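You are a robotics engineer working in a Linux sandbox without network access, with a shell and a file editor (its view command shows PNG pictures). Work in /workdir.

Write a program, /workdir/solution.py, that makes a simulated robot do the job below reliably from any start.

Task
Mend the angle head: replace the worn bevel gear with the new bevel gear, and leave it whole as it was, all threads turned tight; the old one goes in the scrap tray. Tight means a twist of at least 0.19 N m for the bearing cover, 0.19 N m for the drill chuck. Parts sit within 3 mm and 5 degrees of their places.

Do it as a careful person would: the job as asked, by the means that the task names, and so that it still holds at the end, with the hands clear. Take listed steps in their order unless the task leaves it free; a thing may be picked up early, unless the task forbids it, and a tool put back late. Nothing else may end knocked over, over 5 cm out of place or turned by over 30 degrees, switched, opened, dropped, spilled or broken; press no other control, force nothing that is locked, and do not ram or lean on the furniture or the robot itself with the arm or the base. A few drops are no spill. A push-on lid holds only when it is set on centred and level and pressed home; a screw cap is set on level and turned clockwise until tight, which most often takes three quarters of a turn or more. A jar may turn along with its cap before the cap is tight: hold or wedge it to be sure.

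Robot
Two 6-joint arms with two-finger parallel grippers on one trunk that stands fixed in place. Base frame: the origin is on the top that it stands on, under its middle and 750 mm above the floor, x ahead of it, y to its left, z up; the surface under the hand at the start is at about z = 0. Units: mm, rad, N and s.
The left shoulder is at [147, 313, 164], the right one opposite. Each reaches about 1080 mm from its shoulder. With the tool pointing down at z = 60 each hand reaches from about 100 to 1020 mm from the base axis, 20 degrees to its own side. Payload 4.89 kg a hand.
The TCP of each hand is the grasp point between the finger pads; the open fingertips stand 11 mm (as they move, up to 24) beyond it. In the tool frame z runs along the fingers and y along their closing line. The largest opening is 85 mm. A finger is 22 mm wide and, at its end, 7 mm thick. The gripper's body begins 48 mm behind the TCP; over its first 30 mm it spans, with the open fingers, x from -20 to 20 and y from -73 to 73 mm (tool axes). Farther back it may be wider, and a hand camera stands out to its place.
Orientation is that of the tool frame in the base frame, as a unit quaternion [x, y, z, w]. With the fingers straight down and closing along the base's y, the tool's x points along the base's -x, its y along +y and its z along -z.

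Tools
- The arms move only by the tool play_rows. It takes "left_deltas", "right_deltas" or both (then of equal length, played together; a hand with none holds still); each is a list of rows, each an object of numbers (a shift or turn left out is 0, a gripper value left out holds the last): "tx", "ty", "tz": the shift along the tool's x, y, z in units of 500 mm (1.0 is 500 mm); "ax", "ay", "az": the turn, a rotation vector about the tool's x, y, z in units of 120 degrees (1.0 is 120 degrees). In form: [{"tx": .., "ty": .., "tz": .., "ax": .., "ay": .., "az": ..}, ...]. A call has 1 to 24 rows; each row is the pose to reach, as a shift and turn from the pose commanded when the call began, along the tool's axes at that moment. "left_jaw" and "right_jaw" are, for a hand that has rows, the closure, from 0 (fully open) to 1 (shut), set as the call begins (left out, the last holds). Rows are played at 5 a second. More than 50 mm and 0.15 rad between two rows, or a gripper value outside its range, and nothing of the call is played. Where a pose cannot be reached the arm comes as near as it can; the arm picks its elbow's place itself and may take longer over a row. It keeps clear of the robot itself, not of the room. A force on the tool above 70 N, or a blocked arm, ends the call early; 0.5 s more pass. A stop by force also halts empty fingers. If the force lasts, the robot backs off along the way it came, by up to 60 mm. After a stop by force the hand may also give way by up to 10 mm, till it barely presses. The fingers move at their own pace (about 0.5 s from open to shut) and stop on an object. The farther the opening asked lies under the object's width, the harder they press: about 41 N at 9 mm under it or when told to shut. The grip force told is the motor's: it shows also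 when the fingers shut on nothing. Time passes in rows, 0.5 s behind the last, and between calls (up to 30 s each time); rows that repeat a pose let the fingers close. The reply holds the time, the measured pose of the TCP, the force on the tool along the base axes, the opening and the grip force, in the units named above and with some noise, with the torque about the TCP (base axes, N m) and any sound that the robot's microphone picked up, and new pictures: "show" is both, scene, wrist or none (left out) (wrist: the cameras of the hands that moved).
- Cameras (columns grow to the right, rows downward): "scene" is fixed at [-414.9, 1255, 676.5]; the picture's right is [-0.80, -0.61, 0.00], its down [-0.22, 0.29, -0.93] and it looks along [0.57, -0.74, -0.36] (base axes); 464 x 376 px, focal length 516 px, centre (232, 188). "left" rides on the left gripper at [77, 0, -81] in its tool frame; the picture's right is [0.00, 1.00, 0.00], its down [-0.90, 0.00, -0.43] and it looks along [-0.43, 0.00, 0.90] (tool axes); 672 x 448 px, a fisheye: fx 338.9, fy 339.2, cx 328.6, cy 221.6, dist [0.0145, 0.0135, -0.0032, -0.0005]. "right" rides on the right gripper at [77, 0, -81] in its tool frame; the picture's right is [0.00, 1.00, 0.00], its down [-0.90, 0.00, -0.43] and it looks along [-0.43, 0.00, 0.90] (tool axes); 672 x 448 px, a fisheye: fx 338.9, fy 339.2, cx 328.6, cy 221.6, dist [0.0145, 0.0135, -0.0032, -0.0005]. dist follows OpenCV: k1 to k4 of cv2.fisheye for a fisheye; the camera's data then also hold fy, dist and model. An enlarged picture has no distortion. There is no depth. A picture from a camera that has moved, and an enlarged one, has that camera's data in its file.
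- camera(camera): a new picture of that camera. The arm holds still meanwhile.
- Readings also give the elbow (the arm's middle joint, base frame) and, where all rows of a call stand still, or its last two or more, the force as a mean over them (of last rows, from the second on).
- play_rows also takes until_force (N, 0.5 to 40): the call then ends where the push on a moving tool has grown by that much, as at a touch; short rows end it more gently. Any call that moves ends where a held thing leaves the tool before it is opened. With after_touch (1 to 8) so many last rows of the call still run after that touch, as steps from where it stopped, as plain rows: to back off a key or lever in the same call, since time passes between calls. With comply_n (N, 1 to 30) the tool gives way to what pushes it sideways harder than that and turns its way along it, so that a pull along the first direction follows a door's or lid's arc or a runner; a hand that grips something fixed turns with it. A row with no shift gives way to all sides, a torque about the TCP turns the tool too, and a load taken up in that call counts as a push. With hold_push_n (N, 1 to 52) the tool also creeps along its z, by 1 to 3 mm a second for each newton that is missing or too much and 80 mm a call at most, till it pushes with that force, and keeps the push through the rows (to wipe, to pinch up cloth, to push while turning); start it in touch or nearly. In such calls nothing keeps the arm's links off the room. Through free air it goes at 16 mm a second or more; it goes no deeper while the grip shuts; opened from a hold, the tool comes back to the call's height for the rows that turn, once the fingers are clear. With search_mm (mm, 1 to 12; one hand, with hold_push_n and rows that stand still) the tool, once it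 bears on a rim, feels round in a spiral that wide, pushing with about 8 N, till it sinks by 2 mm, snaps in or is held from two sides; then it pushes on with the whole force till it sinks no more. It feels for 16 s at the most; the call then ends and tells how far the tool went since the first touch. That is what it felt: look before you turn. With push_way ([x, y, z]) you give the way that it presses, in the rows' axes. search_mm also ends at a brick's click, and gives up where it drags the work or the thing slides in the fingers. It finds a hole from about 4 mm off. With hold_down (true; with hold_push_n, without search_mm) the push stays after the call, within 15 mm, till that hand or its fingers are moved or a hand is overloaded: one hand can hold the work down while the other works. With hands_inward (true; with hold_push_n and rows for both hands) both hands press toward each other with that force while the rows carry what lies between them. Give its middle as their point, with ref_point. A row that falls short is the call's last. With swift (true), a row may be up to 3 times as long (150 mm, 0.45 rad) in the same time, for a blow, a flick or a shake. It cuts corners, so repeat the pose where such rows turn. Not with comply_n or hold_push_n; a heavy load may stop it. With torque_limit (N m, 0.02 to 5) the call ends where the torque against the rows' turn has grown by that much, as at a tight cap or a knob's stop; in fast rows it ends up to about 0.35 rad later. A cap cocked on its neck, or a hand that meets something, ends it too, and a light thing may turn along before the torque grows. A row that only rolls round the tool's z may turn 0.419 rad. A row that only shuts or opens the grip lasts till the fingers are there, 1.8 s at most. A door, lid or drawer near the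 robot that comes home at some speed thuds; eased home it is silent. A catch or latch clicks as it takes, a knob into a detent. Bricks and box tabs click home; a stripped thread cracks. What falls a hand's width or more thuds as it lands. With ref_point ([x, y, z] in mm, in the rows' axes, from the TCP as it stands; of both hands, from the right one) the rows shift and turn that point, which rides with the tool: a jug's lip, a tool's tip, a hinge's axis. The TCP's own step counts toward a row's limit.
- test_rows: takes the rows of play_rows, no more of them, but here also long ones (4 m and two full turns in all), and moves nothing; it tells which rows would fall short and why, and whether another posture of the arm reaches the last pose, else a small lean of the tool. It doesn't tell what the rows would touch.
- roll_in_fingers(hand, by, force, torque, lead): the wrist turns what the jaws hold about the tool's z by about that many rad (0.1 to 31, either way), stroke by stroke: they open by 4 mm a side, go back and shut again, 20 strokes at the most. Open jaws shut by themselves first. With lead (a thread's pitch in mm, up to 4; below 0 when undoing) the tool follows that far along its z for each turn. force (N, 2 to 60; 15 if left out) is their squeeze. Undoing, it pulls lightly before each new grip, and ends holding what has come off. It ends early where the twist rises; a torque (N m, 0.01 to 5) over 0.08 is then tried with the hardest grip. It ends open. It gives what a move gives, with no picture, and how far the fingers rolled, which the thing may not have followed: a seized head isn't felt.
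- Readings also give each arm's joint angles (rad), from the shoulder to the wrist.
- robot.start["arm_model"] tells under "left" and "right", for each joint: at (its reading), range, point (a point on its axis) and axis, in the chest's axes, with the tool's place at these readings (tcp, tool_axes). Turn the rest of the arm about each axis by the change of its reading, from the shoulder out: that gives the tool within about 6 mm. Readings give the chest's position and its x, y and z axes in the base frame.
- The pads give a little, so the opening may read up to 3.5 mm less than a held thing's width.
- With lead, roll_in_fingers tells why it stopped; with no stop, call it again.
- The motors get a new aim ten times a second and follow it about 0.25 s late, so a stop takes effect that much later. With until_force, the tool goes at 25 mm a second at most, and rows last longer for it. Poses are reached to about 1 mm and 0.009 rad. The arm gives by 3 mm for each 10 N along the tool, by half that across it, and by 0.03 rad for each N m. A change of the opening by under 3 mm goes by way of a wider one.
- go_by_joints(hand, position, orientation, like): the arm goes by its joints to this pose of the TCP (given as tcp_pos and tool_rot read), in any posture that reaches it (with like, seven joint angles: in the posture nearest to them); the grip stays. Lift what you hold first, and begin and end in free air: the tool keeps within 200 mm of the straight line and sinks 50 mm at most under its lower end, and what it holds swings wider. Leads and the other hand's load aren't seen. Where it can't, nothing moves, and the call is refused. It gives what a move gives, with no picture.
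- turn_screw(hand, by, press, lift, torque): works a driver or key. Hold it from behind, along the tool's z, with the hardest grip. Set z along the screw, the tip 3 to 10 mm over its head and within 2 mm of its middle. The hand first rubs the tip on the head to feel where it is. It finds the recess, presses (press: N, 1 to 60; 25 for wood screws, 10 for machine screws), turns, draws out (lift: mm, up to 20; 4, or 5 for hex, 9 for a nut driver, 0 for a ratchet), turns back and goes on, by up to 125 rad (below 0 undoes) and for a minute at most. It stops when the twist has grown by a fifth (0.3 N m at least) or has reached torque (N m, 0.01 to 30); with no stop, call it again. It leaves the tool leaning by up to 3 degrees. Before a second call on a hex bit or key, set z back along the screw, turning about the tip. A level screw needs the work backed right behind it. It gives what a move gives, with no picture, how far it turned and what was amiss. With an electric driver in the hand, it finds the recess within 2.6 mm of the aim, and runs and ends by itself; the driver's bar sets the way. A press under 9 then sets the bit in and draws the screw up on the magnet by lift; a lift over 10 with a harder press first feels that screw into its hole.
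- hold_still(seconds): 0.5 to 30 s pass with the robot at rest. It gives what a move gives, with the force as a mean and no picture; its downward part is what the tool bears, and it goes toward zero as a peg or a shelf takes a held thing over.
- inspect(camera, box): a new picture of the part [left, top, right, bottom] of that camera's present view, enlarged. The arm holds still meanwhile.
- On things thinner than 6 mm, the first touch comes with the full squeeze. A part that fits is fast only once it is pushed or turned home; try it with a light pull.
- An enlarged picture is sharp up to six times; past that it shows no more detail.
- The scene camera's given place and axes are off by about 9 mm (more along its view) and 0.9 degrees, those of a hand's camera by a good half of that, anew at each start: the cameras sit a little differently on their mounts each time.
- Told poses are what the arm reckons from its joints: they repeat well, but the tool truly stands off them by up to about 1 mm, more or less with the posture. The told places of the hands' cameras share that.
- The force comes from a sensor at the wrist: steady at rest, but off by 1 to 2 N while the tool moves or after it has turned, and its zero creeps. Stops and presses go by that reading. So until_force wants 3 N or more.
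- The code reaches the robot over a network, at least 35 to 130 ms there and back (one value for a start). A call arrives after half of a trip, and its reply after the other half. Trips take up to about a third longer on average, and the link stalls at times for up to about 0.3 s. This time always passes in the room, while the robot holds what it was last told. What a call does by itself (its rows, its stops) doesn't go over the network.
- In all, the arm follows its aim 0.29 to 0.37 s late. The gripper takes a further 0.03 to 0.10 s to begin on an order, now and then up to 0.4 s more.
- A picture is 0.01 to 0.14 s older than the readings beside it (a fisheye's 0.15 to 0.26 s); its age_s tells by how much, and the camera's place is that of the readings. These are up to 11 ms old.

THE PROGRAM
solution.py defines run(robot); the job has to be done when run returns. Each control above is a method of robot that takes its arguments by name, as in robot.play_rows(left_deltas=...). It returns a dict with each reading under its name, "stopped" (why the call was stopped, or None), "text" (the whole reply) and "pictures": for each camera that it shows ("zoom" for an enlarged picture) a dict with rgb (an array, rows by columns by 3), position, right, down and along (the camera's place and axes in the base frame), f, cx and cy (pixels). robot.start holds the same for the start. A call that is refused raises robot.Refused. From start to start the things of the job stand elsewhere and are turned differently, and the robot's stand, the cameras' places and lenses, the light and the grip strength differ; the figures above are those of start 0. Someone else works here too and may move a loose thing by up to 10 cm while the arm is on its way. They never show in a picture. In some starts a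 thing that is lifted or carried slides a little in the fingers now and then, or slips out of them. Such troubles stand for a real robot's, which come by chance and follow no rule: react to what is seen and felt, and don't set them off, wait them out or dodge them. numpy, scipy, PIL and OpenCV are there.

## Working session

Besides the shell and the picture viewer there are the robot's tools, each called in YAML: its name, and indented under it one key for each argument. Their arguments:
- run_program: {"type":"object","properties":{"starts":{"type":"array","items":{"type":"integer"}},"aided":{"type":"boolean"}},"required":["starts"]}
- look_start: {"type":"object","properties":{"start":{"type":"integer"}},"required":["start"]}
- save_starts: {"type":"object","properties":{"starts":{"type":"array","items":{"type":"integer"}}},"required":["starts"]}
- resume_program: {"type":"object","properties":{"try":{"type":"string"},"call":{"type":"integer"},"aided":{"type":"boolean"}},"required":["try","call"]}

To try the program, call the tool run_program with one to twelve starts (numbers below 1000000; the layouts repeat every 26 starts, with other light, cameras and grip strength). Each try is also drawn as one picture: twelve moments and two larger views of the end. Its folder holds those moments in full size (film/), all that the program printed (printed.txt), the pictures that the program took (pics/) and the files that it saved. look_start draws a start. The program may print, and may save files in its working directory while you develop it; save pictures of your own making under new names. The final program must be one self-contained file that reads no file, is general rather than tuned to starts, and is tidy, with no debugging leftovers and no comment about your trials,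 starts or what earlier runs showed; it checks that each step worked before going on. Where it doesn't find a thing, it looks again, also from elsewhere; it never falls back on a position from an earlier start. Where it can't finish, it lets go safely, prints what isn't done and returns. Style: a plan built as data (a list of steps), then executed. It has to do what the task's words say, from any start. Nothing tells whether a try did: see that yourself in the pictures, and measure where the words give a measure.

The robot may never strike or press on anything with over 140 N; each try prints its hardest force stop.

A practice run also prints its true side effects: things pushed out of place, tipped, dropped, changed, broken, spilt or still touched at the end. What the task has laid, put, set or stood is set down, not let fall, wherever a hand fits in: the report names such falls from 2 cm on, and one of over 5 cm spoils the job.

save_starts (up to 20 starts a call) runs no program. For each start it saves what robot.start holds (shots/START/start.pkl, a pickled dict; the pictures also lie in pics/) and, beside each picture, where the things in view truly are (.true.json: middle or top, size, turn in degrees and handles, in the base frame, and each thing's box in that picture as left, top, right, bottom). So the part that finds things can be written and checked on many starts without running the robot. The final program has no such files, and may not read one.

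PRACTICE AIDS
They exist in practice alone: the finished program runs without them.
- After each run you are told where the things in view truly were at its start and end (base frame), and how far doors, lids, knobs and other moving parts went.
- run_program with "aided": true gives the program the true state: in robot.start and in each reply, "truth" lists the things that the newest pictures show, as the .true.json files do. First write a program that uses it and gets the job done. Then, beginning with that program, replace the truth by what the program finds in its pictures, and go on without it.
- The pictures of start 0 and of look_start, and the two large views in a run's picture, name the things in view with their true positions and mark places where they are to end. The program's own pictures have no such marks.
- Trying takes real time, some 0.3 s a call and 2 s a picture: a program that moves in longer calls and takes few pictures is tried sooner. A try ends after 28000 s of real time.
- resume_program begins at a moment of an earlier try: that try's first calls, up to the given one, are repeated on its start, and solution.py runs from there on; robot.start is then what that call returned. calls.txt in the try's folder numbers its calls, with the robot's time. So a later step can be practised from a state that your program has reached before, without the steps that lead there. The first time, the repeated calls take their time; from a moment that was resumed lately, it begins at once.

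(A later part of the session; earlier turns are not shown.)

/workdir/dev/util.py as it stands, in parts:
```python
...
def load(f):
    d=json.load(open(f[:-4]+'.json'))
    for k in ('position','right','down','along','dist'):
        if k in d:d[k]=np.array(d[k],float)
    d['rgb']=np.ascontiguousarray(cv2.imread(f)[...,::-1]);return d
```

```bash
cd /workdir; ls; ls dev runs; cat dev/lib0.py
```

```text
dev
pics
runs
shots
solution.py
start0
view
dev:
e1.py
e2.py
e3.py
e4.py
e5.py
e6.py
lib0.py
mont.py
pr.sh
rect.py
survey.py
util.py

runs:
002_start1
004_start2
006_start14
006_start2
007_start1
008_start1
009_start14
009_start2
009_start47
010_start1
011_start12
011_start2
011_start20
011_start47
011_start5
011_start9
012_start12
012_start2
012_start20
012_start21
012_start5
012_start9
import numpy as np, json, math, pickle
from scipy.spatial.transform import Rotation as Rot
def down(yaw):
    """tool down, tool x (camera side) pointing to heading yaw"""
    c,s=math.cos(yaw),math.sin(yaw)
    return np.array([[c,s,0],[s,-c,0],[0,0,-1.]])
def fk(model,q,chest=np.array([0,0,164.])):
    R=np.eye(3);t=np.zeros(3)
    for a,p,q0,q1 in zip(model['axis'],model['point'],model['at'],q):
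        Rj=Rot.from_rotvec(np.array(a)*(q1-q0)).as_matrix();p=np.array(p)
        t=t+R@(p-Rj@p);R=R@Rj
    return R@np.array(model['tcp'])+t+chest, Rot.from_matrix(R@np.array(model['tool_axes']).T).as_matrix()
class B:
    def __init__(s,robot):
        s.r=robot;s.last=dict(robot.start);s.v=True
    def call(s,name,**k):
        r=getattr(s.r,name)(**k)
        s.last.update(r)
        if s.v and name not in('camera','inspect'):
            ex=[l for l in r['text'].split('\n') if not l.startswith(('left_','right_','chest','t:','right joints allow','stopped'))]
            h=k.get('hand') or ('left' if 'left_deltas' in k else 'right')
            L=s.last
            print(name,h[0],'t',L['t'],L[h+'_tcp_pos'],'yaw %.2f'%s.yaw(h),'F',L[h+'_force'],'T',L[h+'_ft_torque'],'w',L[h+'_width'],L[h+'_grip_force'],r.get('stopped'),ex)
        return r
    def pose(s,h): return np.array(s.last[h+'_tcp_pos'],float),Rot.from_quat(s.last[h+'_tool_rot']).as_matrix()
    def yaw(s,h):
        R=s.pose(h)[1];return math.atan2(R[1,0],R[0,0])
    def rows(s,h,p,R=None,step=40,ast=0.14):
        p0,R0=s.pose(h)
        d=R0.T@(np.array(p,float)-p0);w=np.zeros(3) if R is None else Rot.from_matrix(R0.T@R).as_rotvec()
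        n=max(1,math.ceil(np.linalg.norm(d)/step),math.ceil(np.linalg.norm(w)/ast))
        return [row(d*i/n,w*i/n) for i in range(1,n+1)]
    def move(s,h,p,R=None,step=40,jaw=None,hold=0,**k):
        for _ in range(5):
            rows=s.rows(h,p,R,step)
            if jaw is not None:k[h+'_jaw']=jaw
            r=s.call('play_rows',**{h+'_deltas':(rows+[rows[-1]]*hold)[:24]},**k)
            if len(rows)<=24 or r['stopped']:return r
    def jaw(s,h,j,n=1):
        return s.call('play_rows',**{h+'_deltas':[{'tx':0.}]*n,h+'_jaw':j})
    def test(s,h,pts,R=None):
        p0,R0=s.pose(h)
        w=np.zeros(3) if R is None else Rot.from_matrix(R0.T@R).as_rotvec()
        r=s.r.test_rows(**{h+'_deltas':[row(R0.T@(np.array(p)-p0),w) for p in pts]})
        print('TEST',h,pts,'->',r['text'],[k for k in r if k not in('text','pictures','stopped','truth')])
    def truth(s,n):
        for t in s.last.get('truth',[]):
            if t['name']==n:return t
def row(d,w=(0,0,0)):
    d=np.array(d)/500;w=np.array(w)/math.radians(120)
    return dict(zip(('tx','ty','tz','ax','ay','az'),map(float,[*d,*w])))
def project(pic,P):
    P=np.atleast_2d(P)-pic['position'];x,y,z=P@pic['right'],P@pic['down'],P@pic['along']
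    if 'dist' in pic:
        r=np.hypot(x,y)+1e-9;th=np.arctan2(r,z);k=pic['dist'];td=th*(1+k[0]*th**2+k[1]*th**4+k[2]*th**6+k[3]*th**8)
        return np.c_[pic['cx']+pic['f']*td*x/r,pic['cy']+pic['fy']*td*y/r]
    return np.c_[pic['cx']+pic['f']*x/z,pic['cy']+pic['f']*y/z]
def zoom(b,cam,P,half):
    pic=b.call('camera',camera=cam)['pictures'][cam]
    u=project(pic,np.array(P,float))[0];r=half*pic['f']/np.linalg.norm(np.array(P)-pic['position'])
    H,W=pic['rgb'].shape[:2]
    box=[int(max(0,u[0]-r)),int(max(0,u[1]-r)),int(min(W,u[0]+r)),int(min(H,u[1]+r))]
    return b.call('inspect',camera=cam,box=box)['pictures']['zoom']
def park(b):
    q=[2.1,0.0,0,1.5,1.5,1.571,0]
    p,R=fk(b.r.start['arm_model']['left'],q)
    b.call('go_by_joints',hand='left',position=p.tolist(),orientation=Rot.from_matrix(R).as_quat().tolist(),like=q)
def tr(b,pic=True):
    if pic:b.call('camera',camera='right')
    print('     ',' | '.join('%s %s y%d t%s z%s s%s'%(t['name'],t['centre'][:2],t['yaw'],t['tilt'],t['foot_top_z'],t['size'][0]) for t in b.last['truth'] if t['name'] not in('leaflet','head scrap','scrap tray') and 'centre' in t))
class A:
    """right arm with tracked commanded pose"""
    def __init__(s,b,h='right'):
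        s.b=b;s.h=h;s.p,s.R=b.pose(h)
    def play(s,poses,width=None,**k):
        rows=[row(s.R.T@(p-s.p),w) for p,w in poses]
        if width is not None:k[s.h+'_jaw']=float(np.clip(1-width/85,0,1))
        r=s.b.call('play_rows',**{s.h+'_deltas':rows},**k)
        if r['stopped'] or 'hold_push_n' in k or 'comply_n' in k:
            s.p,s.R=s.b.pose(s.h)
        else:
            s.p=np.array(poses[-1][0],float);s.R=s.R@Rot.from_rotvec(poses[-1][1]).as_matrix()
        return r
    def go(s,p,R=None,step=40,hold=0,**k):
        p=np.array(p,float);w=np.zeros(3) if R is None else Rot.from_matrix(s.R.T@R).as_rotvec()
        n=max(1,math.ceil(np.linalg.norm(p-s.p)/step),math.ceil(np.linalg.norm(w)/0.14))
        P=[(s.p+(p-s.p)*i/n,w*i/n) for i in range(1,n+1)]
        return s.play(P+[P[-1]]*hold,**k)
    def roll(s,a,dz=0,pre=3,pull=0,post=0,rate=0.41,**k):
        n=math.ceil(abs(a)/rate);Z=np.array([0,0,1.])
        P=[(s.p,Z*0)]*pre+[(s.p+Z*dz*i/n,Z*a*i/n) for i in range(1,n+1)]
        P+=[(s.p+Z*(dz+pull),Z*a)]*post
        return s.play(P,**k)
    def still(s,n=2,**k): return s.play([(s.p,np.zeros(3))]*n,**k)
_log=open('log.txt','a') if __name__!='lib0' else None
import builtins
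def print(*a): builtins.print(*a,file=_log,flush=True)
def park(b):
    j=b.last['left_joint angles'][0]
    for q1 in np.linspace(j,2.2,1+math.ceil(abs(2.2-j)/1.3)):
        q=[float(q1),-0.55,0,1.65,1.1,1.571,0]
        p,R=fk(b.r.start['arm_model']['left'],q)
        b.call('go_by_joints',hand='left',position=p.tolist(),orientation=Rot.from_matrix(R).as_quat().tolist(),like=q);print(b.last['left_joint angles'])
```

```bash
cd /workdir; cat dev/e6.py; cat dev/pr.sh; cat dev/mont.py; cat dev/util.py
```

```text
def run(robot):
    b=B(robot);h='right'
    x,y=b.truth('drill chuck')['centre'][:2]
    tray=np.array(b.truth('head scrap')['top'][:2]);gear=np.array(b.truth('new bevel gear')['centre'][:2])
    park(b);a=A(b)
    def st(hd,t=0): return down(hd)@Rot.from_rotvec([0,-t,0]).as_matrix()
    def shot(tag,P,half):
        p,R=b.pose(h);pic=dict(robot.start['pictures'][h]);p0,R0=np.array(robot.start[h+'_tcp_pos']),Rot.from_quat(robot.start[h+'_tool_rot']).as_matrix()
        M=R@R0.T
        pic['position']=p+M@(pic['position']-p0)
        for k in('right','down','along'):pic[k]=M@pic[k]
        u=project(pic,np.array(P,float))[0];r=half*pic['f']/np.linalg.norm(np.array(P)-pic['position'])
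        box=[int(max(0,u[0]-r)),int(max(0,u[1]-r)),int(min(672,u[0]+r)),int(min(448,u[1]+r))]
        keep(tag,b.call('inspect',camera=h,box=box),'zoom')
    n=[0]
    def keep(tag,r,k):
        n[0]+=1;d=dict(r['pictures'][k]);d['tcp']=b.pose(h);d['truth']=r.get('truth');d['keys']=[k for k in r];d['width']=b.last['right_width']
        pickle.dump(d,open('%02d_%s.pkl'%(n[0],tag),'wb'))
    def wide(tag):keep(tag,b.call('camera',camera=h),h)
    def settle(p):
        for i in range(3):
            e=np.array(p)-b.pose(h)[0]
            if np.hypot(*e[:2])<0.35:break
            a.p=a.p-0.6*e;a.go(p,hold=1)
    a.go([310,70,390],st(math.pi,-0.44));wide('over')
    a.go([310,260,360],st(math.pi,-0.44));wide('over')
    a.go([240,350,260],st(-1.7,0.1));wide('over');shot('head',[x,y,95],70)
    a.go([x+20,y-70,185],st(-2.3,0.25));shot('head',[x,y,105],55)
    a.go([x+10,y-70,185],st(-0.5,0.1));shot('head',[x,y,105],55)
    a.go([x,y-70,130],st(-1.6,0.6));shot('head',[x,y,95],60)
    a.go([x,y-70,140],st(-1.57))
    a.go([x,y,140],step=15);shot('head',[x,y,116],40)
    cand=[np.array([u,v]) for u in range(130,300,10) for v in range(0,int(y)-120,10)]
    cand=[c for c in cand if np.linalg.norm(c-tray)>125 and np.linalg.norm(c-gear)>75 and np.linalg.norm(c-[60,420])>160 and np.linalg.norm(c)>170]
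    cand.sort(key=lambda c:np.linalg.norm(c-[x,y]));spots=[]
    for c in cand:
        if all(np.linalg.norm(c-s)>80 for s in spots):spots.append(c)
    Y0=-2.5;S=3.55;ax=np.array([x,y],float)
    def recentre(p0,p1,ang):
        c,s=math.cos(ang),math.sin(ang);M=np.array([[c,-s],[s,c]])
        est=np.linalg.solve(np.eye(2)-M,p1[:2]-M@p0[:2]);ax[:]+=0.7*(est-ax);print('   axis',est.round(2),ax.round(2))
    def undo(z,pitch,dia):
        a.go([*ax,z],st(Y0),step=15,width=dia+14);settle([*ax,z])
        a.still(3,width=dia-12)
        for i in range(2):a.roll(-0.03,pre=0,post=3)
        for i in range(12):
            p0=b.pose(h)[0];s=S-0.06*(i==0)
            a.roll(-s,pitch*S/6.283,pre=3,pull=3.5,post=3,width=dia-7);p1=b.pose(h)[0];tr(b,False)
            if p1[2]-p0[2]-pitch*S/6.283>2.2:break
            recentre(p0,p1,s);z+=pitch*S/6.283
            a.still(1,width=dia+9)
            Z=np.array([0,0,1.]);a.play([(np.array([*ax,z]),Z*S*k/9) for k in range(0,10)])
            a.p+=0.5*(b.pose(h)[0]-a.p)
        a.still(2,width=dia-12)
    def away(name,tcpz,spot,floor=0,dia=40):
        a.go([*a.p[:2],103+tcpz],step=5,until_force=15)
        r=a.go([x,y-115,103+tcpz],st(-1.57));shot('hand_'+name[-4:],b.pose(h)[0]-[0,0,15],42);tr(b,False)
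        r2=a.go([*spot,103+tcpz]);r3=a.go([*spot,floor+tcpz+10])
        if r['stopped'] or r2['stopped'] or r3['stopped']:wide('lost');raise SystemExit
        a.go([*spot,floor+tcpz-5],step=2,until_force=4)
        a.still(1,width=dia+12);a.go([*spot,140]);tr(b,False)
    def take(z,dia):
        a.go([*ax,140],st(-1.57),width=dia+14);shot('stack',[x,y,70],45);a.go([*ax,z],step=15);settle([*ax,z]);a.still(1,width=dia-12)
    def fetch(name,tcpz,dia,hd):
        b.call('camera',camera='scene');p=np.array(b.truth(name)['centre'][:2])
        a.go([*p,140],st(-1.57),width=85);a.go([*p,100]);shot('table_'+name[-4:],[*p,15],45);p=np.array(b.truth(name)['centre'][:2])
        a.go([*p,tcpz],step=15,width=dia+14);settle([*p,tcpz]);a.still(1,width=dia-12)
        a.go([*p,103+tcpz]);a.go([x,y-100,103+tcpz],st(hd));a.go([*ax,103+tcpz],step=20)
        if b.last['right_grip_force']<5 or b.last['right_width']<dia-5:wide('lost');raise SystemExit
        settle([*ax,103+tcpz]);shot('hand_'+name[-4:],b.pose(h)[0]-[0,0,15],42);tr(b,False)
    def puton(z):
        a.go([*a.p[:2],z-4],step=3,until_force=10);tr(b,False)
        if b.pose(h)[0][2]>z+8:
            r=a.still(3,hold_push_n=8,search_mm=4);print(r['text'][-300:]);tr(b,False)
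            a.go([*a.p[:2],z-4],step=3,until_force=10);tr(b,False)
    def doup(pitch,dia):
        z=b.pose(h)[0][2];Z=np.array([0,0,1.])
        for i in range(12):
            a.still(1,width=dia+9)
            y0=b.yaw(h);y0=y0-6.283*(y0>1.5);n=max(1,math.ceil(abs(Y0+S-y0)/0.41))
            a.play([(np.array([*ax,z]),-Z*(Y0+S-y0)*k/n) for k in range(0,n+1)]);a.p+=0.5*(b.pose(h)[0]-a.p)
            p0=b.pose(h)[0]
            r=a.roll(S,-pitch*S/6.283-1,pre=3,width=dia-4,torque_limit=0.2);tr(b,False)
            if r['stopped']:break
            recentre(p0,b.pose(h)[0],-S);z-=pitch*S/6.283
        a.still(1,width=dia+9);a.go([*ax,z],st(-1.0));a.still(3);a.still(3,width=dia-12)
        for i in range(1):r=a.roll(0.4,pre=0,rate=0.02,torque_limit=0.3);a.still(3);tr(b,False)
        a.still(1,width=dia+14)
    try:
        undo(126,1.0,37);away('drill chuck',37,spots[2])
        a.go([*ax,140],st(-1.57),width=56);shot('stack',[x,y,70],45)
        undo(88,1.5,41);away('bearing cover',42.5,spots[1])
        take(95,30);away('ball bearing',26,spots[0],dia=30)
        take(82.5,22);away('worn bevel gear',36.5,tray,4,dia=22);wide('tray')
        a.go([310,200,360],st(math.pi,-0.44));wide('over2')
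        a.go([*ax,140],st(-1.57),width=85);shot('stack',[x,y,60],45)
        fetch('new bevel gear',36.5,22,-1.57);puton(82.5)
        for s in (0.1,-0.2,0.1):a.roll(s,pre=0,rate=0.05,post=2);tr(b,False)
        a.still(1,width=36);a.go([*ax,140],step=20);shot('stack',[x,y,70],45);tr(b,False)
        fetch('ball bearing',26,30,-1.57);puton(95);a.still(1,width=44);a.go([*ax,140],step=20)
        fetch('bearing cover',42.5,41,Y0+S);puton(92.5);doup(1.5,41);a.go([*ax,140],step=20)
        fetch('drill chuck',37,37,Y0+S);puton(130);doup(1.0,37);a.go([*ax,142],st(-1.57),width=85);a.go([x,y-100,150]);tr(b)
    except SystemExit: pass
#!/bin/bash
# print the newest run's log compactly
d=${1:-$(ls -d /workdir/runs/* | tail -1)}
sed 's/new bevel gear \[235.0, 197.0\][^|]*|//; s/play_rows r //; s/ None \[\]//; s/\.0\([],]\)/\1/g; s/, /,/g; s/; the commanded pose now.*//' $d/log.txt | cut -c1-${2:-200}
import sys,cv2,numpy as np,glob,os
# usage: mont.py out cols size files...
out,cols,size=sys.argv[1],int(sys.argv[2]),int(sys.argv[3])
ims=[]
for f in sys.argv[4:]:
    im=cv2.imread(f);h,w=im.shape[:2];k=size/max(h,w)
    im=cv2.resize(im,(int(w*k),int(h*k)),interpolation=cv2.INTER_AREA)
    ims.append((im,f))
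H=max(i.shape[0] for i,_ in ims)
T=[]
for im,f in ims:
    t=np.zeros((H,size,3),np.uint8);t[:im.shape[0],:im.shape[1]]=im
    lab=os.path.basename(f)[:-4]
    if 'start' in f: lab=f.split('start')[1].split('/')[0]+':'+lab
    cv2.putText(t,lab,(3,14),0,0.45,(0,255,255),1);T.append(t)
while len(T)%cols:T.append(np.zeros_like(T[0]))
cv2.imwrite(f'/workdir/view/{out}.png',np.vstack([np.hstack(T[i:i+cols]) for i in range(0,len(T),cols)]))
import json,cv2,numpy as np
def load(f):
    d=json.load(open(f[:-4]+'.json'))
    for k in ('position','right','down','along','dist'):
        if k in d:d[k]=np.array(d[k],float)
    d['rgb']=np.ascontiguousarray(cv2.imread(f)[...,::-1]);return d
```

```bash
cd /workdir; for s in 2 12 9; do echo "=== $s"; dev/pr.sh runs/012_start$s 260 | grep -n -i -E "stop|left the|short|force" | cut -c1-330 | head -12; dev/pr.sh runs/012_start$s 300 | tail -12; done
```

```text
=== 2
67:t 106.1 [290.3,219.8,37.7] yaw -1.57 F [-0.9,-0.2,-1.4] T [0.05,-0.13,0] w 36.4 40.6 stopped in row 7 (right hand): the force on the tool changed by as much as was asked
109:t 173.4 [129.7,260.3,49.6] yaw -1.57 F [-0.1,-0.4,0.4] T [0.05,-0.03,-0.01] w 39.6 40.8 stopped in row 4 (right hand): the force on the tool changed by as much as was asked
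113:t 177.1 [176.9,359.7,139.4] yaw -1.57 F [0.2,0,-0.2] T [0,0.02,-0.02] w 43.9 0.0 None ['right hand out of reach,approached as far as the arm can: row 4 (row 4: the arm would meet the other arm; short by 37.0 mm and 0.0 rad)']
114:t 178.2 [176.7,359.5,125.7] yaw -1.57 F [0,-0.1,-0.4] T [0.02,0,-0.01] w 43.9 0.1 None ['right hand out of reach,approached as far as the arm can: row 2 (row 2: the arm would meet the other arm; short by 16.0 mm and 0.0 rad)']
115:t 179.1 [176.7,359.5,125.7] yaw -1.57 F [-0.1,-0.2,-0.5] T [0.03,-0.02,-0.03] w 43.9 0.1 None ['right hand out of reach,approached as far as the arm can: row 1 (row 1: the arm would meet the other arm; short by 34.0 mm and 0.0 rad)']
116:t 179.9 [176.7,359.5,125.7] yaw -1.57 F [0,0,-0.2] T [0.01,0.01,-0.02] w 43.9 0.1 None ['right hand out of reach,approached as far as the arm can: row 1 (row 1: the arm would meet the other arm; short by 34.0 mm and 0.0 rad)']
117:t 180.8 [176.7,359.5,125.7] yaw -1.57 F [-0.2,0,-0.1] T [0.01,-0.03,-0.01] w 43.9 0.1 None ['right hand out of reach,approached as far as the arm can: row 1 (row 1: the arm would meet the other arm; short by 34.0 mm and 0.0 rad)']
129:t 195.2 [176.9,359.6,118.8] yaw -1.58 F [1,-0.3,-0.1] T [0.05,0.15,0.03] w 36.0 0.1 None ['right hand out of reach,approached as far as the arm can: row 4 (row 4: the arm would meet the other arm; short by 6.0 mm and 0.0 rad)']
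130:t 196.0 [177.1,359.5,119.1] yaw -1.58 F [0.8,-0.5,0.1] T [0.08,0.11,0.01] w 36.0 0.2 None ['right hand out of reach,approached as far as the arm can: row 1 (row 1: the arm would meet the other arm; short by 35.0 mm and 0.0 rad)']
131:t 196.9 [177.1,359.5,119.1] yaw -1.58 F [0.6,-0.3,-0.1] T [0.05,0.08,0.01] w 36.0 0.1 None ['right hand out of reach,approached as far as the arm can: row 1 (row 1: the arm would meet the other arm; short by 35.0 mm and 0.0 rad)']
132:t 197.7 [177.1,359.5,119.1] yaw -1.58 F [0.8,0,-0.2] T [0,0.1,0] w 36.0 0.1 None ['right hand out of reach,approached as far as the arm can: row 1 (row 1: the arm would meet the other arm; short by 35.0 mm and 0.0 rad)']
159:t 235.0 [222.5,459.9,137.1] yaw -1.57 F [0.3,0.7,-0.5] T [-0.1,0.05,0] w 22.0 42.0 stopped in row 5 (right hand): the force on the tool changed by as much as was asked
right joints allow a turn about the tool's z of: [0.873,-2.618]
the right tool went since the first touch: [-0.1,-1.7,-46.9]
chest position: [0.1,0.2,163.9]
chest axes: [[1,0,0],[0,1,0.0001],[0,-0.0001,1]]
stops so far: 3,the hardest at 101 N
      new bevel gear [319,744] y177 t0 z[0,23] s41.0 | ball bearing [225,611] y-81 t0 z[0,12] s30.0 | bearing cover [129,260] y-101 t0 z[0,41] s56.0 | drill chuck [290,220] y-53 t0 z[0,55] s37.0 | worn bevel gear [222,460] y-90 t0 z[46,69] s41.0
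t 284.7 [222.6,457.5,86.9] yaw -1.57 F [-1,4.5,-3.3] T [0.05,-0.03,-0.02] w 40.7 41.8 None ['stops so far: 3,the hardest at 101 N']
      new bevel gear [319,744] y177 t0 z[0,23] s41.0 | ball bearing [225,611] y-81 t0 z[0,12] s30.0 | bearing cover [129,260] y-101 t0 z[0,41] s56.0 | drill chuck [290,220] y-53 t0 z[0,55] s37.0 | worn bevel gear [222,460] y-90 t0 z[59,83] s41.0
t 286.2 [222.5,457.6,87.3] yaw -1.57 F [0.1,0.6,-0.6] T [-0.08,-0.01,-0.01] w 43.9 0.1 None ['stops so far: 3,the hardest at 101 N']
t 287.4 [222.2,459.5,136] yaw -1.57 F [-0.3,-0.3,-1] T [0.03,-0.05,-0.01] w 43.9 0.0 None ['stops so far: 3,the hardest at 101 N']
t 288.5 [214.3,442.9,137] yaw -1.57 F [0,0.2,0.3] T [-0.05,-0.01,-0.03] w 85.0 0.0 stopped in row 3 (left hand): the arm was blocked (arm near the other arm); the commanded pose is now the measured one ['right hand out of reach,approached as far as the arm can: row 3 (row 3: the arm would meet the o
t 289.4 [209.1,431.6,133.4] yaw -1.57 F [0.2,0.6,-0.6] T [-0.07,0.04,-0.02] w 85.0 0.1 None ['right hand out of reach,approached as far as the arm can: row 1 (row 1: the arm would meet the other arm; short by 21.0 mm and 0.0 rad)','stops so far: 4,the hardest at 101 N']
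=== 12
64:t 108.9 [289.8,119.9,37.9] yaw -1.57 F [0.3,-0.1,-2.9] T [0.03,0.04,-0.01] w 36.8 33.4 stopped in row 8 (right hand): the force on the tool changed by as much as was asked
108:t 184.5 [228.8,179.5,43.9] yaw -1.57 F [0,-0.1,0.4] T [0.03,-0.01,-0.01] w 39.6 34.2 stopped in row 7 (right hand): the force on the tool changed by as much as was asked
119:t 198.9 [222.5,454.2,128.7] yaw -1.57 F [0.4,-0.2,1.2] T [0.01,0.03,-0.01] w 17.9 0.1 stopped in row 2 (right hand): the held thing left the tool; the commanded pose is now the measured one []
      new bevel gear [261,250] y3 t0 z[0,23] s41.0 | ball bearing [222,460] y-90 t0 z[69,81] s30.0 | bearing cover [229,179] y-100 t0 z[0,41] s56.0 | drill chuck [290,120] y-52 t0 z[0,55] s37.0 | worn bevel gear [222,460] y-90 t0 z[46,69] s41.0 | red plug [98,-166] y180 t90 z[0,15] s17.0
t 189.7 [222.3,459.6,139.5] yaw -1.57 F [0.1,-0.4,-0.5] T [0.09,0.01,-0.01] w 43.9 0.2
t 191.1 [222.9,459.5,95.1] yaw -1.57 F [-0.4,0,0.8] T [-0.01,-0.04,0.01] w 43.9 0.0
t 192.3 [222.3,460.7,95.2] yaw -1.57 F [-0.4,-0.1,1] T [0,-0.05,0] w 43.9 0.1
t 193.4 [222.3,460.6,95.2] yaw -1.57 F [-0.2,-0.3,0.9] T [0.03,-0.03,-0.01] w 43.9 0.1
t 194.6 [222.9,459.6,94.3] yaw -1.57 F [-0.7,-0.4,0.6] T [0.07,-0.09,-0.01] w 43.9 0.0
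t 195.8 [222.6,459.7,94.5] yaw -1.57 F [-0.7,-0.2,0.5] T [0.02,-0.09,-0.01] w 30.0 34.8
t 197.9 [222.4,460.2,128.6] yaw -1.57 F [0,-0.3,-0.9] T [0.03,0,-0.02] w 17.9 0.2
t 198.9 [222.5,454.2,128.7] yaw -1.57 F [0.4,-0.2,1.2] T [0.01,0.03,-0.01] w 17.9 0.1 stopped in row 2 (right hand): the held thing left the tool; the commanded pose is now the measured one []
      new bevel gear [261,250] y3 t0 z[0,23] s41.0 | ball bearing [222,460] y-90 t0 z[69,81] s30.0 | bearing cover [229,179] y-100 t0 z[0,41] s56.0 | drill chuck [290,120] y-52 t0 z[0,55] s37.0 | worn bevel gear [222,460] y-90 t0 z[46,69] s41.0
t 200.6 [219.3,331,127.9] yaw -1.57 F [-0.2,0.1,-0.2] T [-0.03,-0.01,0] w 17.9 0.0
t 201.9 [220,330.5,34.9] yaw -1.57 F [0.2,-0.3,-0.3] T [0.04,0.03,0.01] w 17.9 0.0
=== 9
65:t 109.8 [200.1,140.1,38.1] yaw -1.56 F [-0.2,-0.5,-2.3] T [0.08,-0.04,0.01] w 36.3 34.0 stopped in row 7 (right hand): the force on the tool changed by as much as was asked
109:t 185.2 [149.2,210.2,43.4] yaw -1.57 F [0.4,-0.4,0.6] T [0.03,0.11,0.01] w 39.7 34.3 stopped in row 8 (right hand): the force on the tool changed by as much as was asked
122:t 202.9 [159.6,290.4,25.6] yaw -1.57 F [0,0.6,0.3] T [-0.06,0.01,0.01] w 30.0 34.5 stopped in row 8 (right hand): the force on the tool changed by as much as was asked
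136:t 222.1 [277.4,240.4,40.7] yaw -1.57 F [-0.4,0.3,1] T [-0.02,-0.07,0] w 22.1 34.7 stopped in row 8 (right hand): the force on the tool changed by as much as was asked
166:t 261.7 [215.2,442.9,141.2] yaw -1.57 F [-0.6,-0.1,1] T [0,-0.09,0] w 85.3 0.1 stopped in row 3 (left hand): the arm was blocked (arm near the other arm); the commanded pose is now the measured one ['stops so far: 1']
167:t 262.7 [208.9,423.5,134.7] yaw -1.57 F [-1.1,1.3,0.1] T [-0.17,-0.16,0] w 85.3 0.1 None ['right hand out of reach,approached as far as the arm can: row 1 (row 1: the arm would meet the other arm; short by 11.0 mm and 0.0 rad)','stops so far: 1']
168:t 264.4 [208.7,423.6,133.4] yaw -1.57 F [-0.7,0.5,0.2] T [-0.07,-0.09,0] w 44.3 0.1 None ['right hand out of reach,approached as far as the arm can: row 1 (row 1: the arm would meet the other arm; short by 14.0 mm and 0.0 rad)','stops so far: 1']
169:t 265.6 [196.8,390.9,107.5] yaw -1.57 F [-0.5,0.5,0.4] T [-0.06,-0.08,0.01] w 44.3 0.1 None ['right hand out of reach,approached as far as the arm can: row 2 (row 2: the arm would meet the other arm; short by 28.0 mm and 0.0 rad)','stops so far: 1']
170:t 266.5 [196.9,391.1,107.3] yaw -1.57 F [-0.4,0.3,0.2] T [-0.02,-0.05,0.01] w 44.3 0.0 None ['right hand out of reach,approached as far as the arm can: row 1 (row 1: the arm would meet the other arm; short by 27.0 mm and 0.0 rad)','stops so far: 1']
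171:t 267.5 [196.9,391.1,107.3] yaw -1.57 F [-0.2,0.4,0.3] T [-0.04,-0.02,0.01] w 44.3 0.1 None ['right hand out of reach,approached as far as the arm can: row 1 (row 1: the arm would meet the other arm; short by 27.0 mm and 0.0 rad)','stops so far: 1']
172:t 268.6 [196.9,391.1,107.3] yaw -1.57 F [-0.3,0,0.6] T [0.01,-0.04,0.01] w 18.5 0.2 None ['stops so far: 1']
173:t 270.0 [196.9,391.2,210.6] yaw -1.57 F [-0.3,0.3,-0.9] T [-0.04,-0.04,-0.02] w 18.5 0.0 None ['stops so far: 1']
t 260.4 [221.4,460.2,140] yaw -1.57 F [-0.4,0.4,-0.2] T [-0.06,-0.05,0] w 35.9 0.0
      new bevel gear [222,460] y55 t0 z[46,69] s41.0 | ball bearing [160,290] y-90 t0 z[0,12] s30.0 | bearing cover [149,210] y-100 t0 z[0,41] s56.0 | drill chuck [200,139] y-53 t0 z[0,55] s37.0 | worn bevel gear [278,240] y-90 t0 z[4,27] s41.0
t 261.7 [215.2,442.9,141.2] yaw -1.57 F [-0.6,-0.1,1] T [0,-0.09,0] w 85.3 0.1 stopped in row 3 (left hand): the arm was blocked (arm near the other arm); the commanded pose is now the measured one ['stops so far: 1']
t 262.7 [208.9,423.5,134.7] yaw -1.57 F [-1.1,1.3,0.1] T [-0.17,-0.16,0] w 85.3 0.1 None ['right hand out of reach,approached as far as the arm can: row 1 (row 1: the arm would meet the other arm; short by 11.0 mm and 0.0 rad)','stops so far: 1']
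t 264.4 [208.7,423.6,133.4] yaw -1.57 F [-0.7,0.5,0.2] T [-0.07,-0.09,0] w 44.3 0.1 None ['right hand out of reach,approached as far as the arm can: row 1 (row 1: the arm would meet the other arm; short by 14.0 mm and 0.0 rad)','stops so far: 1']
t 265.6 [196.8,390.9,107.5] yaw -1.57 F [-0.5,0.5,0.4] T [-0.06,-0.08,0.01] w 44.3 0.1 None ['right hand out of reach,approached as far as the arm can: row 2 (row 2: the arm would meet the other arm; short by 28.0 mm and 0.0 rad)','stops so far: 1']
t 266.5 [196.9,391.1,107.3] yaw -1.57 F [-0.4,0.3,0.2] T [-0.02,-0.05,0.01] w 44.3 0.0 None ['right hand out of reach,approached as far as the arm can: row 1 (row 1: the arm would meet the other arm; short by 27.0 mm and 0.0 rad)','stops so far: 1']
t 267.5 [196.9,391.1,107.3] yaw -1.57 F [-0.2,0.4,0.3] T [-0.04,-0.02,0.01] w 44.3 0.1 None ['right hand out of reach,approached as far as the arm can: row 1 (row 1: the arm would meet the other arm; short by 27.0 mm and 0.0 rad)','stops so far: 1']
t 268.6 [196.9,391.1,107.3] yaw -1.57 F [-0.3,0,0.6] T [0.01,-0.04,0.01] w 18.5 0.2 None ['stops so far: 1']
t 270.0 [196.9,391.2,210.6] yaw -1.57 F [-0.3,0.3,-0.9] T [-0.04,-0.04,-0.02] w 18.5 0.0 None ['stops so far: 1']
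t 271.4 [237.8,436.4,209.9] yaw -1.57 F [-0.8,0.3,0.2] T [-0.03,-0.12,0] w 18.5 0.1 None ['right hand out of reach,approached as far as the arm can: row 3 (row 3: joint 3 at its end (1 is at the shoulder); short by 32.0 mm and 0.0 rad)','stops so far: 1']
t 272.4 [237.8,437.9,210] yaw -1.57 F [-0.6,0.3,-0.2] T [-0.02,-0.1,0.01] w 18.5 0.1 None ['right hand out of reach,approached as far as the arm can: row 1 (row 1: joint 3 at its end (1 is at the shoulder); short by 16.0 mm and 0.0 rad)','stops so far: 1']
```

```bash
cd /workdir; ls runs/012_start5/*.pkl | xargs -n1 basename | tr '\n' ' '; cat > dev/pm.py <<'E'
import sys,cv2,numpy as np,os,pickle
# usage: pm.py out cols size pkl files...
def montage(out,cols,size,items):
    ims=[]
    for im,lab in items:
        h,w=im.shape[:2];k=size/max(h,w)
        ims.append((cv2.resize(im,(int(w*k),int(h*k)),interpolation=cv2.INTER_AREA),lab))
    H=max(i.shape[0] for i,_ in ims);W=max(i.shape[1] for i,_ in ims);T=[]
    for im,lab in ims:
        t=np.zeros((H,W,3),np.uint8);t[:im.shape[0],:im.shape[1]]=im
        cv2.putText(t,lab,(3,14),0,0.45,(255,255,0),1);T.append(t)
    while len(T)%cols:T.append(np.zeros_like(T[0]))
    cv2.imwrite(f'/workdir/view/{out}.png',np.vstack([np.hstack(T[i:i+cols]) for i in range(0,len(T),cols)])[...,::-1])
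if __name__=='__main__':
    montage(sys.argv[1],int(sys.argv[2]),int(sys.argv[3]),[(pickle.load(open(f,'rb'))['rgb'],f.split('start')[1].split('/')[0]+':'+os.path.basename(f)[:-4]) for f in sys.argv[4:]])
E
python3 dev/pm.py a 6 260 $(ls runs/012_start5/*.pkl | grep -v -E "over|tray"); python3 dev/pm.py b 3 520 runs/012_start{5,21,12}/0[123]_over.pkl; dev/pr.sh runs/012_start5 200 | grep -v gear | tail -14
```

```text
01_over.pkl 02_over.pkl 03_over.pkl 04_head.pkl 05_head.pkl 06_head.pkl 07_head.pkl 08_head.pkl 09_hand_huck.pkl 10_stack.pkl 11_hand_over.pkl 12_stack.pkl 13_hand_ring.pkl 14_stack.pkl 15_hand_gear.pkl 16_tray.pkl 17_over2.pkl 18_stack.pkl 19_table_gear.pkl 20_hand_gear.pkl 21_stack.pkl 22_table_ring.pkl 23_hand_ring.pkl 24_table_over.pkl 25_hand_over.pkl 26_table_huck.pkl 27_hand_huck.pkl t 426.6 [222.2,360,126.5] yaw -2.50 F [0.4,2.5,2] T [-0.44,0,0.14] w 36.4 18.3
   axis [222.22 360.1 ] [222.22 360.08]
t 427.8 [222.1,360.1,125.5] yaw -2.50 F [-0.7,2.6,0] T [-0.44,-0.14,0] w 46.0 0.1
t 430.6 [222.1,360.1,126.6] yaw 1.05 F [-0.2,-0.3,0] T [0.05,-0.03,0] w 46.0 0.0
t 432.4 [222.2,360.2,126.4] yaw 0.81 F [0.4,-0.3,0.5] T [0.09,0.08,-0.32] w 36.4 18.4 stopped in row 6 (right hand): the torque grew by the amount asked; the commanded pose is now the measured one []
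t 433.6 [222.2,360.2,126.5] yaw 0.84 F [-0.1,0,0.2] T [-0.01,0,-0.01] w 46.0 0.1
t 436.9 [222.1,360.3,126.4] yaw -0.97 F [0.4,-0.4,0.3] T [0.04,0.05,-0.02] w 46.0 0.1
t 438.3 [222.1,360.3,126.3] yaw -0.97 F [0.5,-0.2,0.2] T [0.01,0.06,-0.02] w 46.0 0.1
t 439.8 [222,360.3,126.5] yaw -0.97 F [0.2,-0.4,0.5] T [0.01,0.11,-0.01] w 36.8 38.4
t 441.0 [222,360.3,126.5] yaw -1.00 F [-0.5,0.7,0.3] T [-0.12,-0.01,-0.34] w 36.8 37.9 stopped in row 3 (right hand): the torque grew by the amount asked; the commanded pose is now the measured one []
t 442.3 [222,360.3,126.5] yaw -0.99 F [-0.3,0.8,0.2] T [-0.12,-0.03,-0.33] w 36.8 38.2
t 443.5 [221.9,360.3,126.5] yaw -0.98 F [-0.7,0.6,-0.1] T [-0.09,-0.09,0] w 51.2 0.1
t 445.2 [221.9,359.8,141.5] yaw -1.56 F [-0.2,0.9,-0.3] T [-0.16,-0.04,0] w 85.2 0.1
t 446.6 [223.9,259.8,150] yaw -1.56 F [-0.4,1,-0.2] T [-0.17,-0.06,0.01] w 85.2 0.1
```

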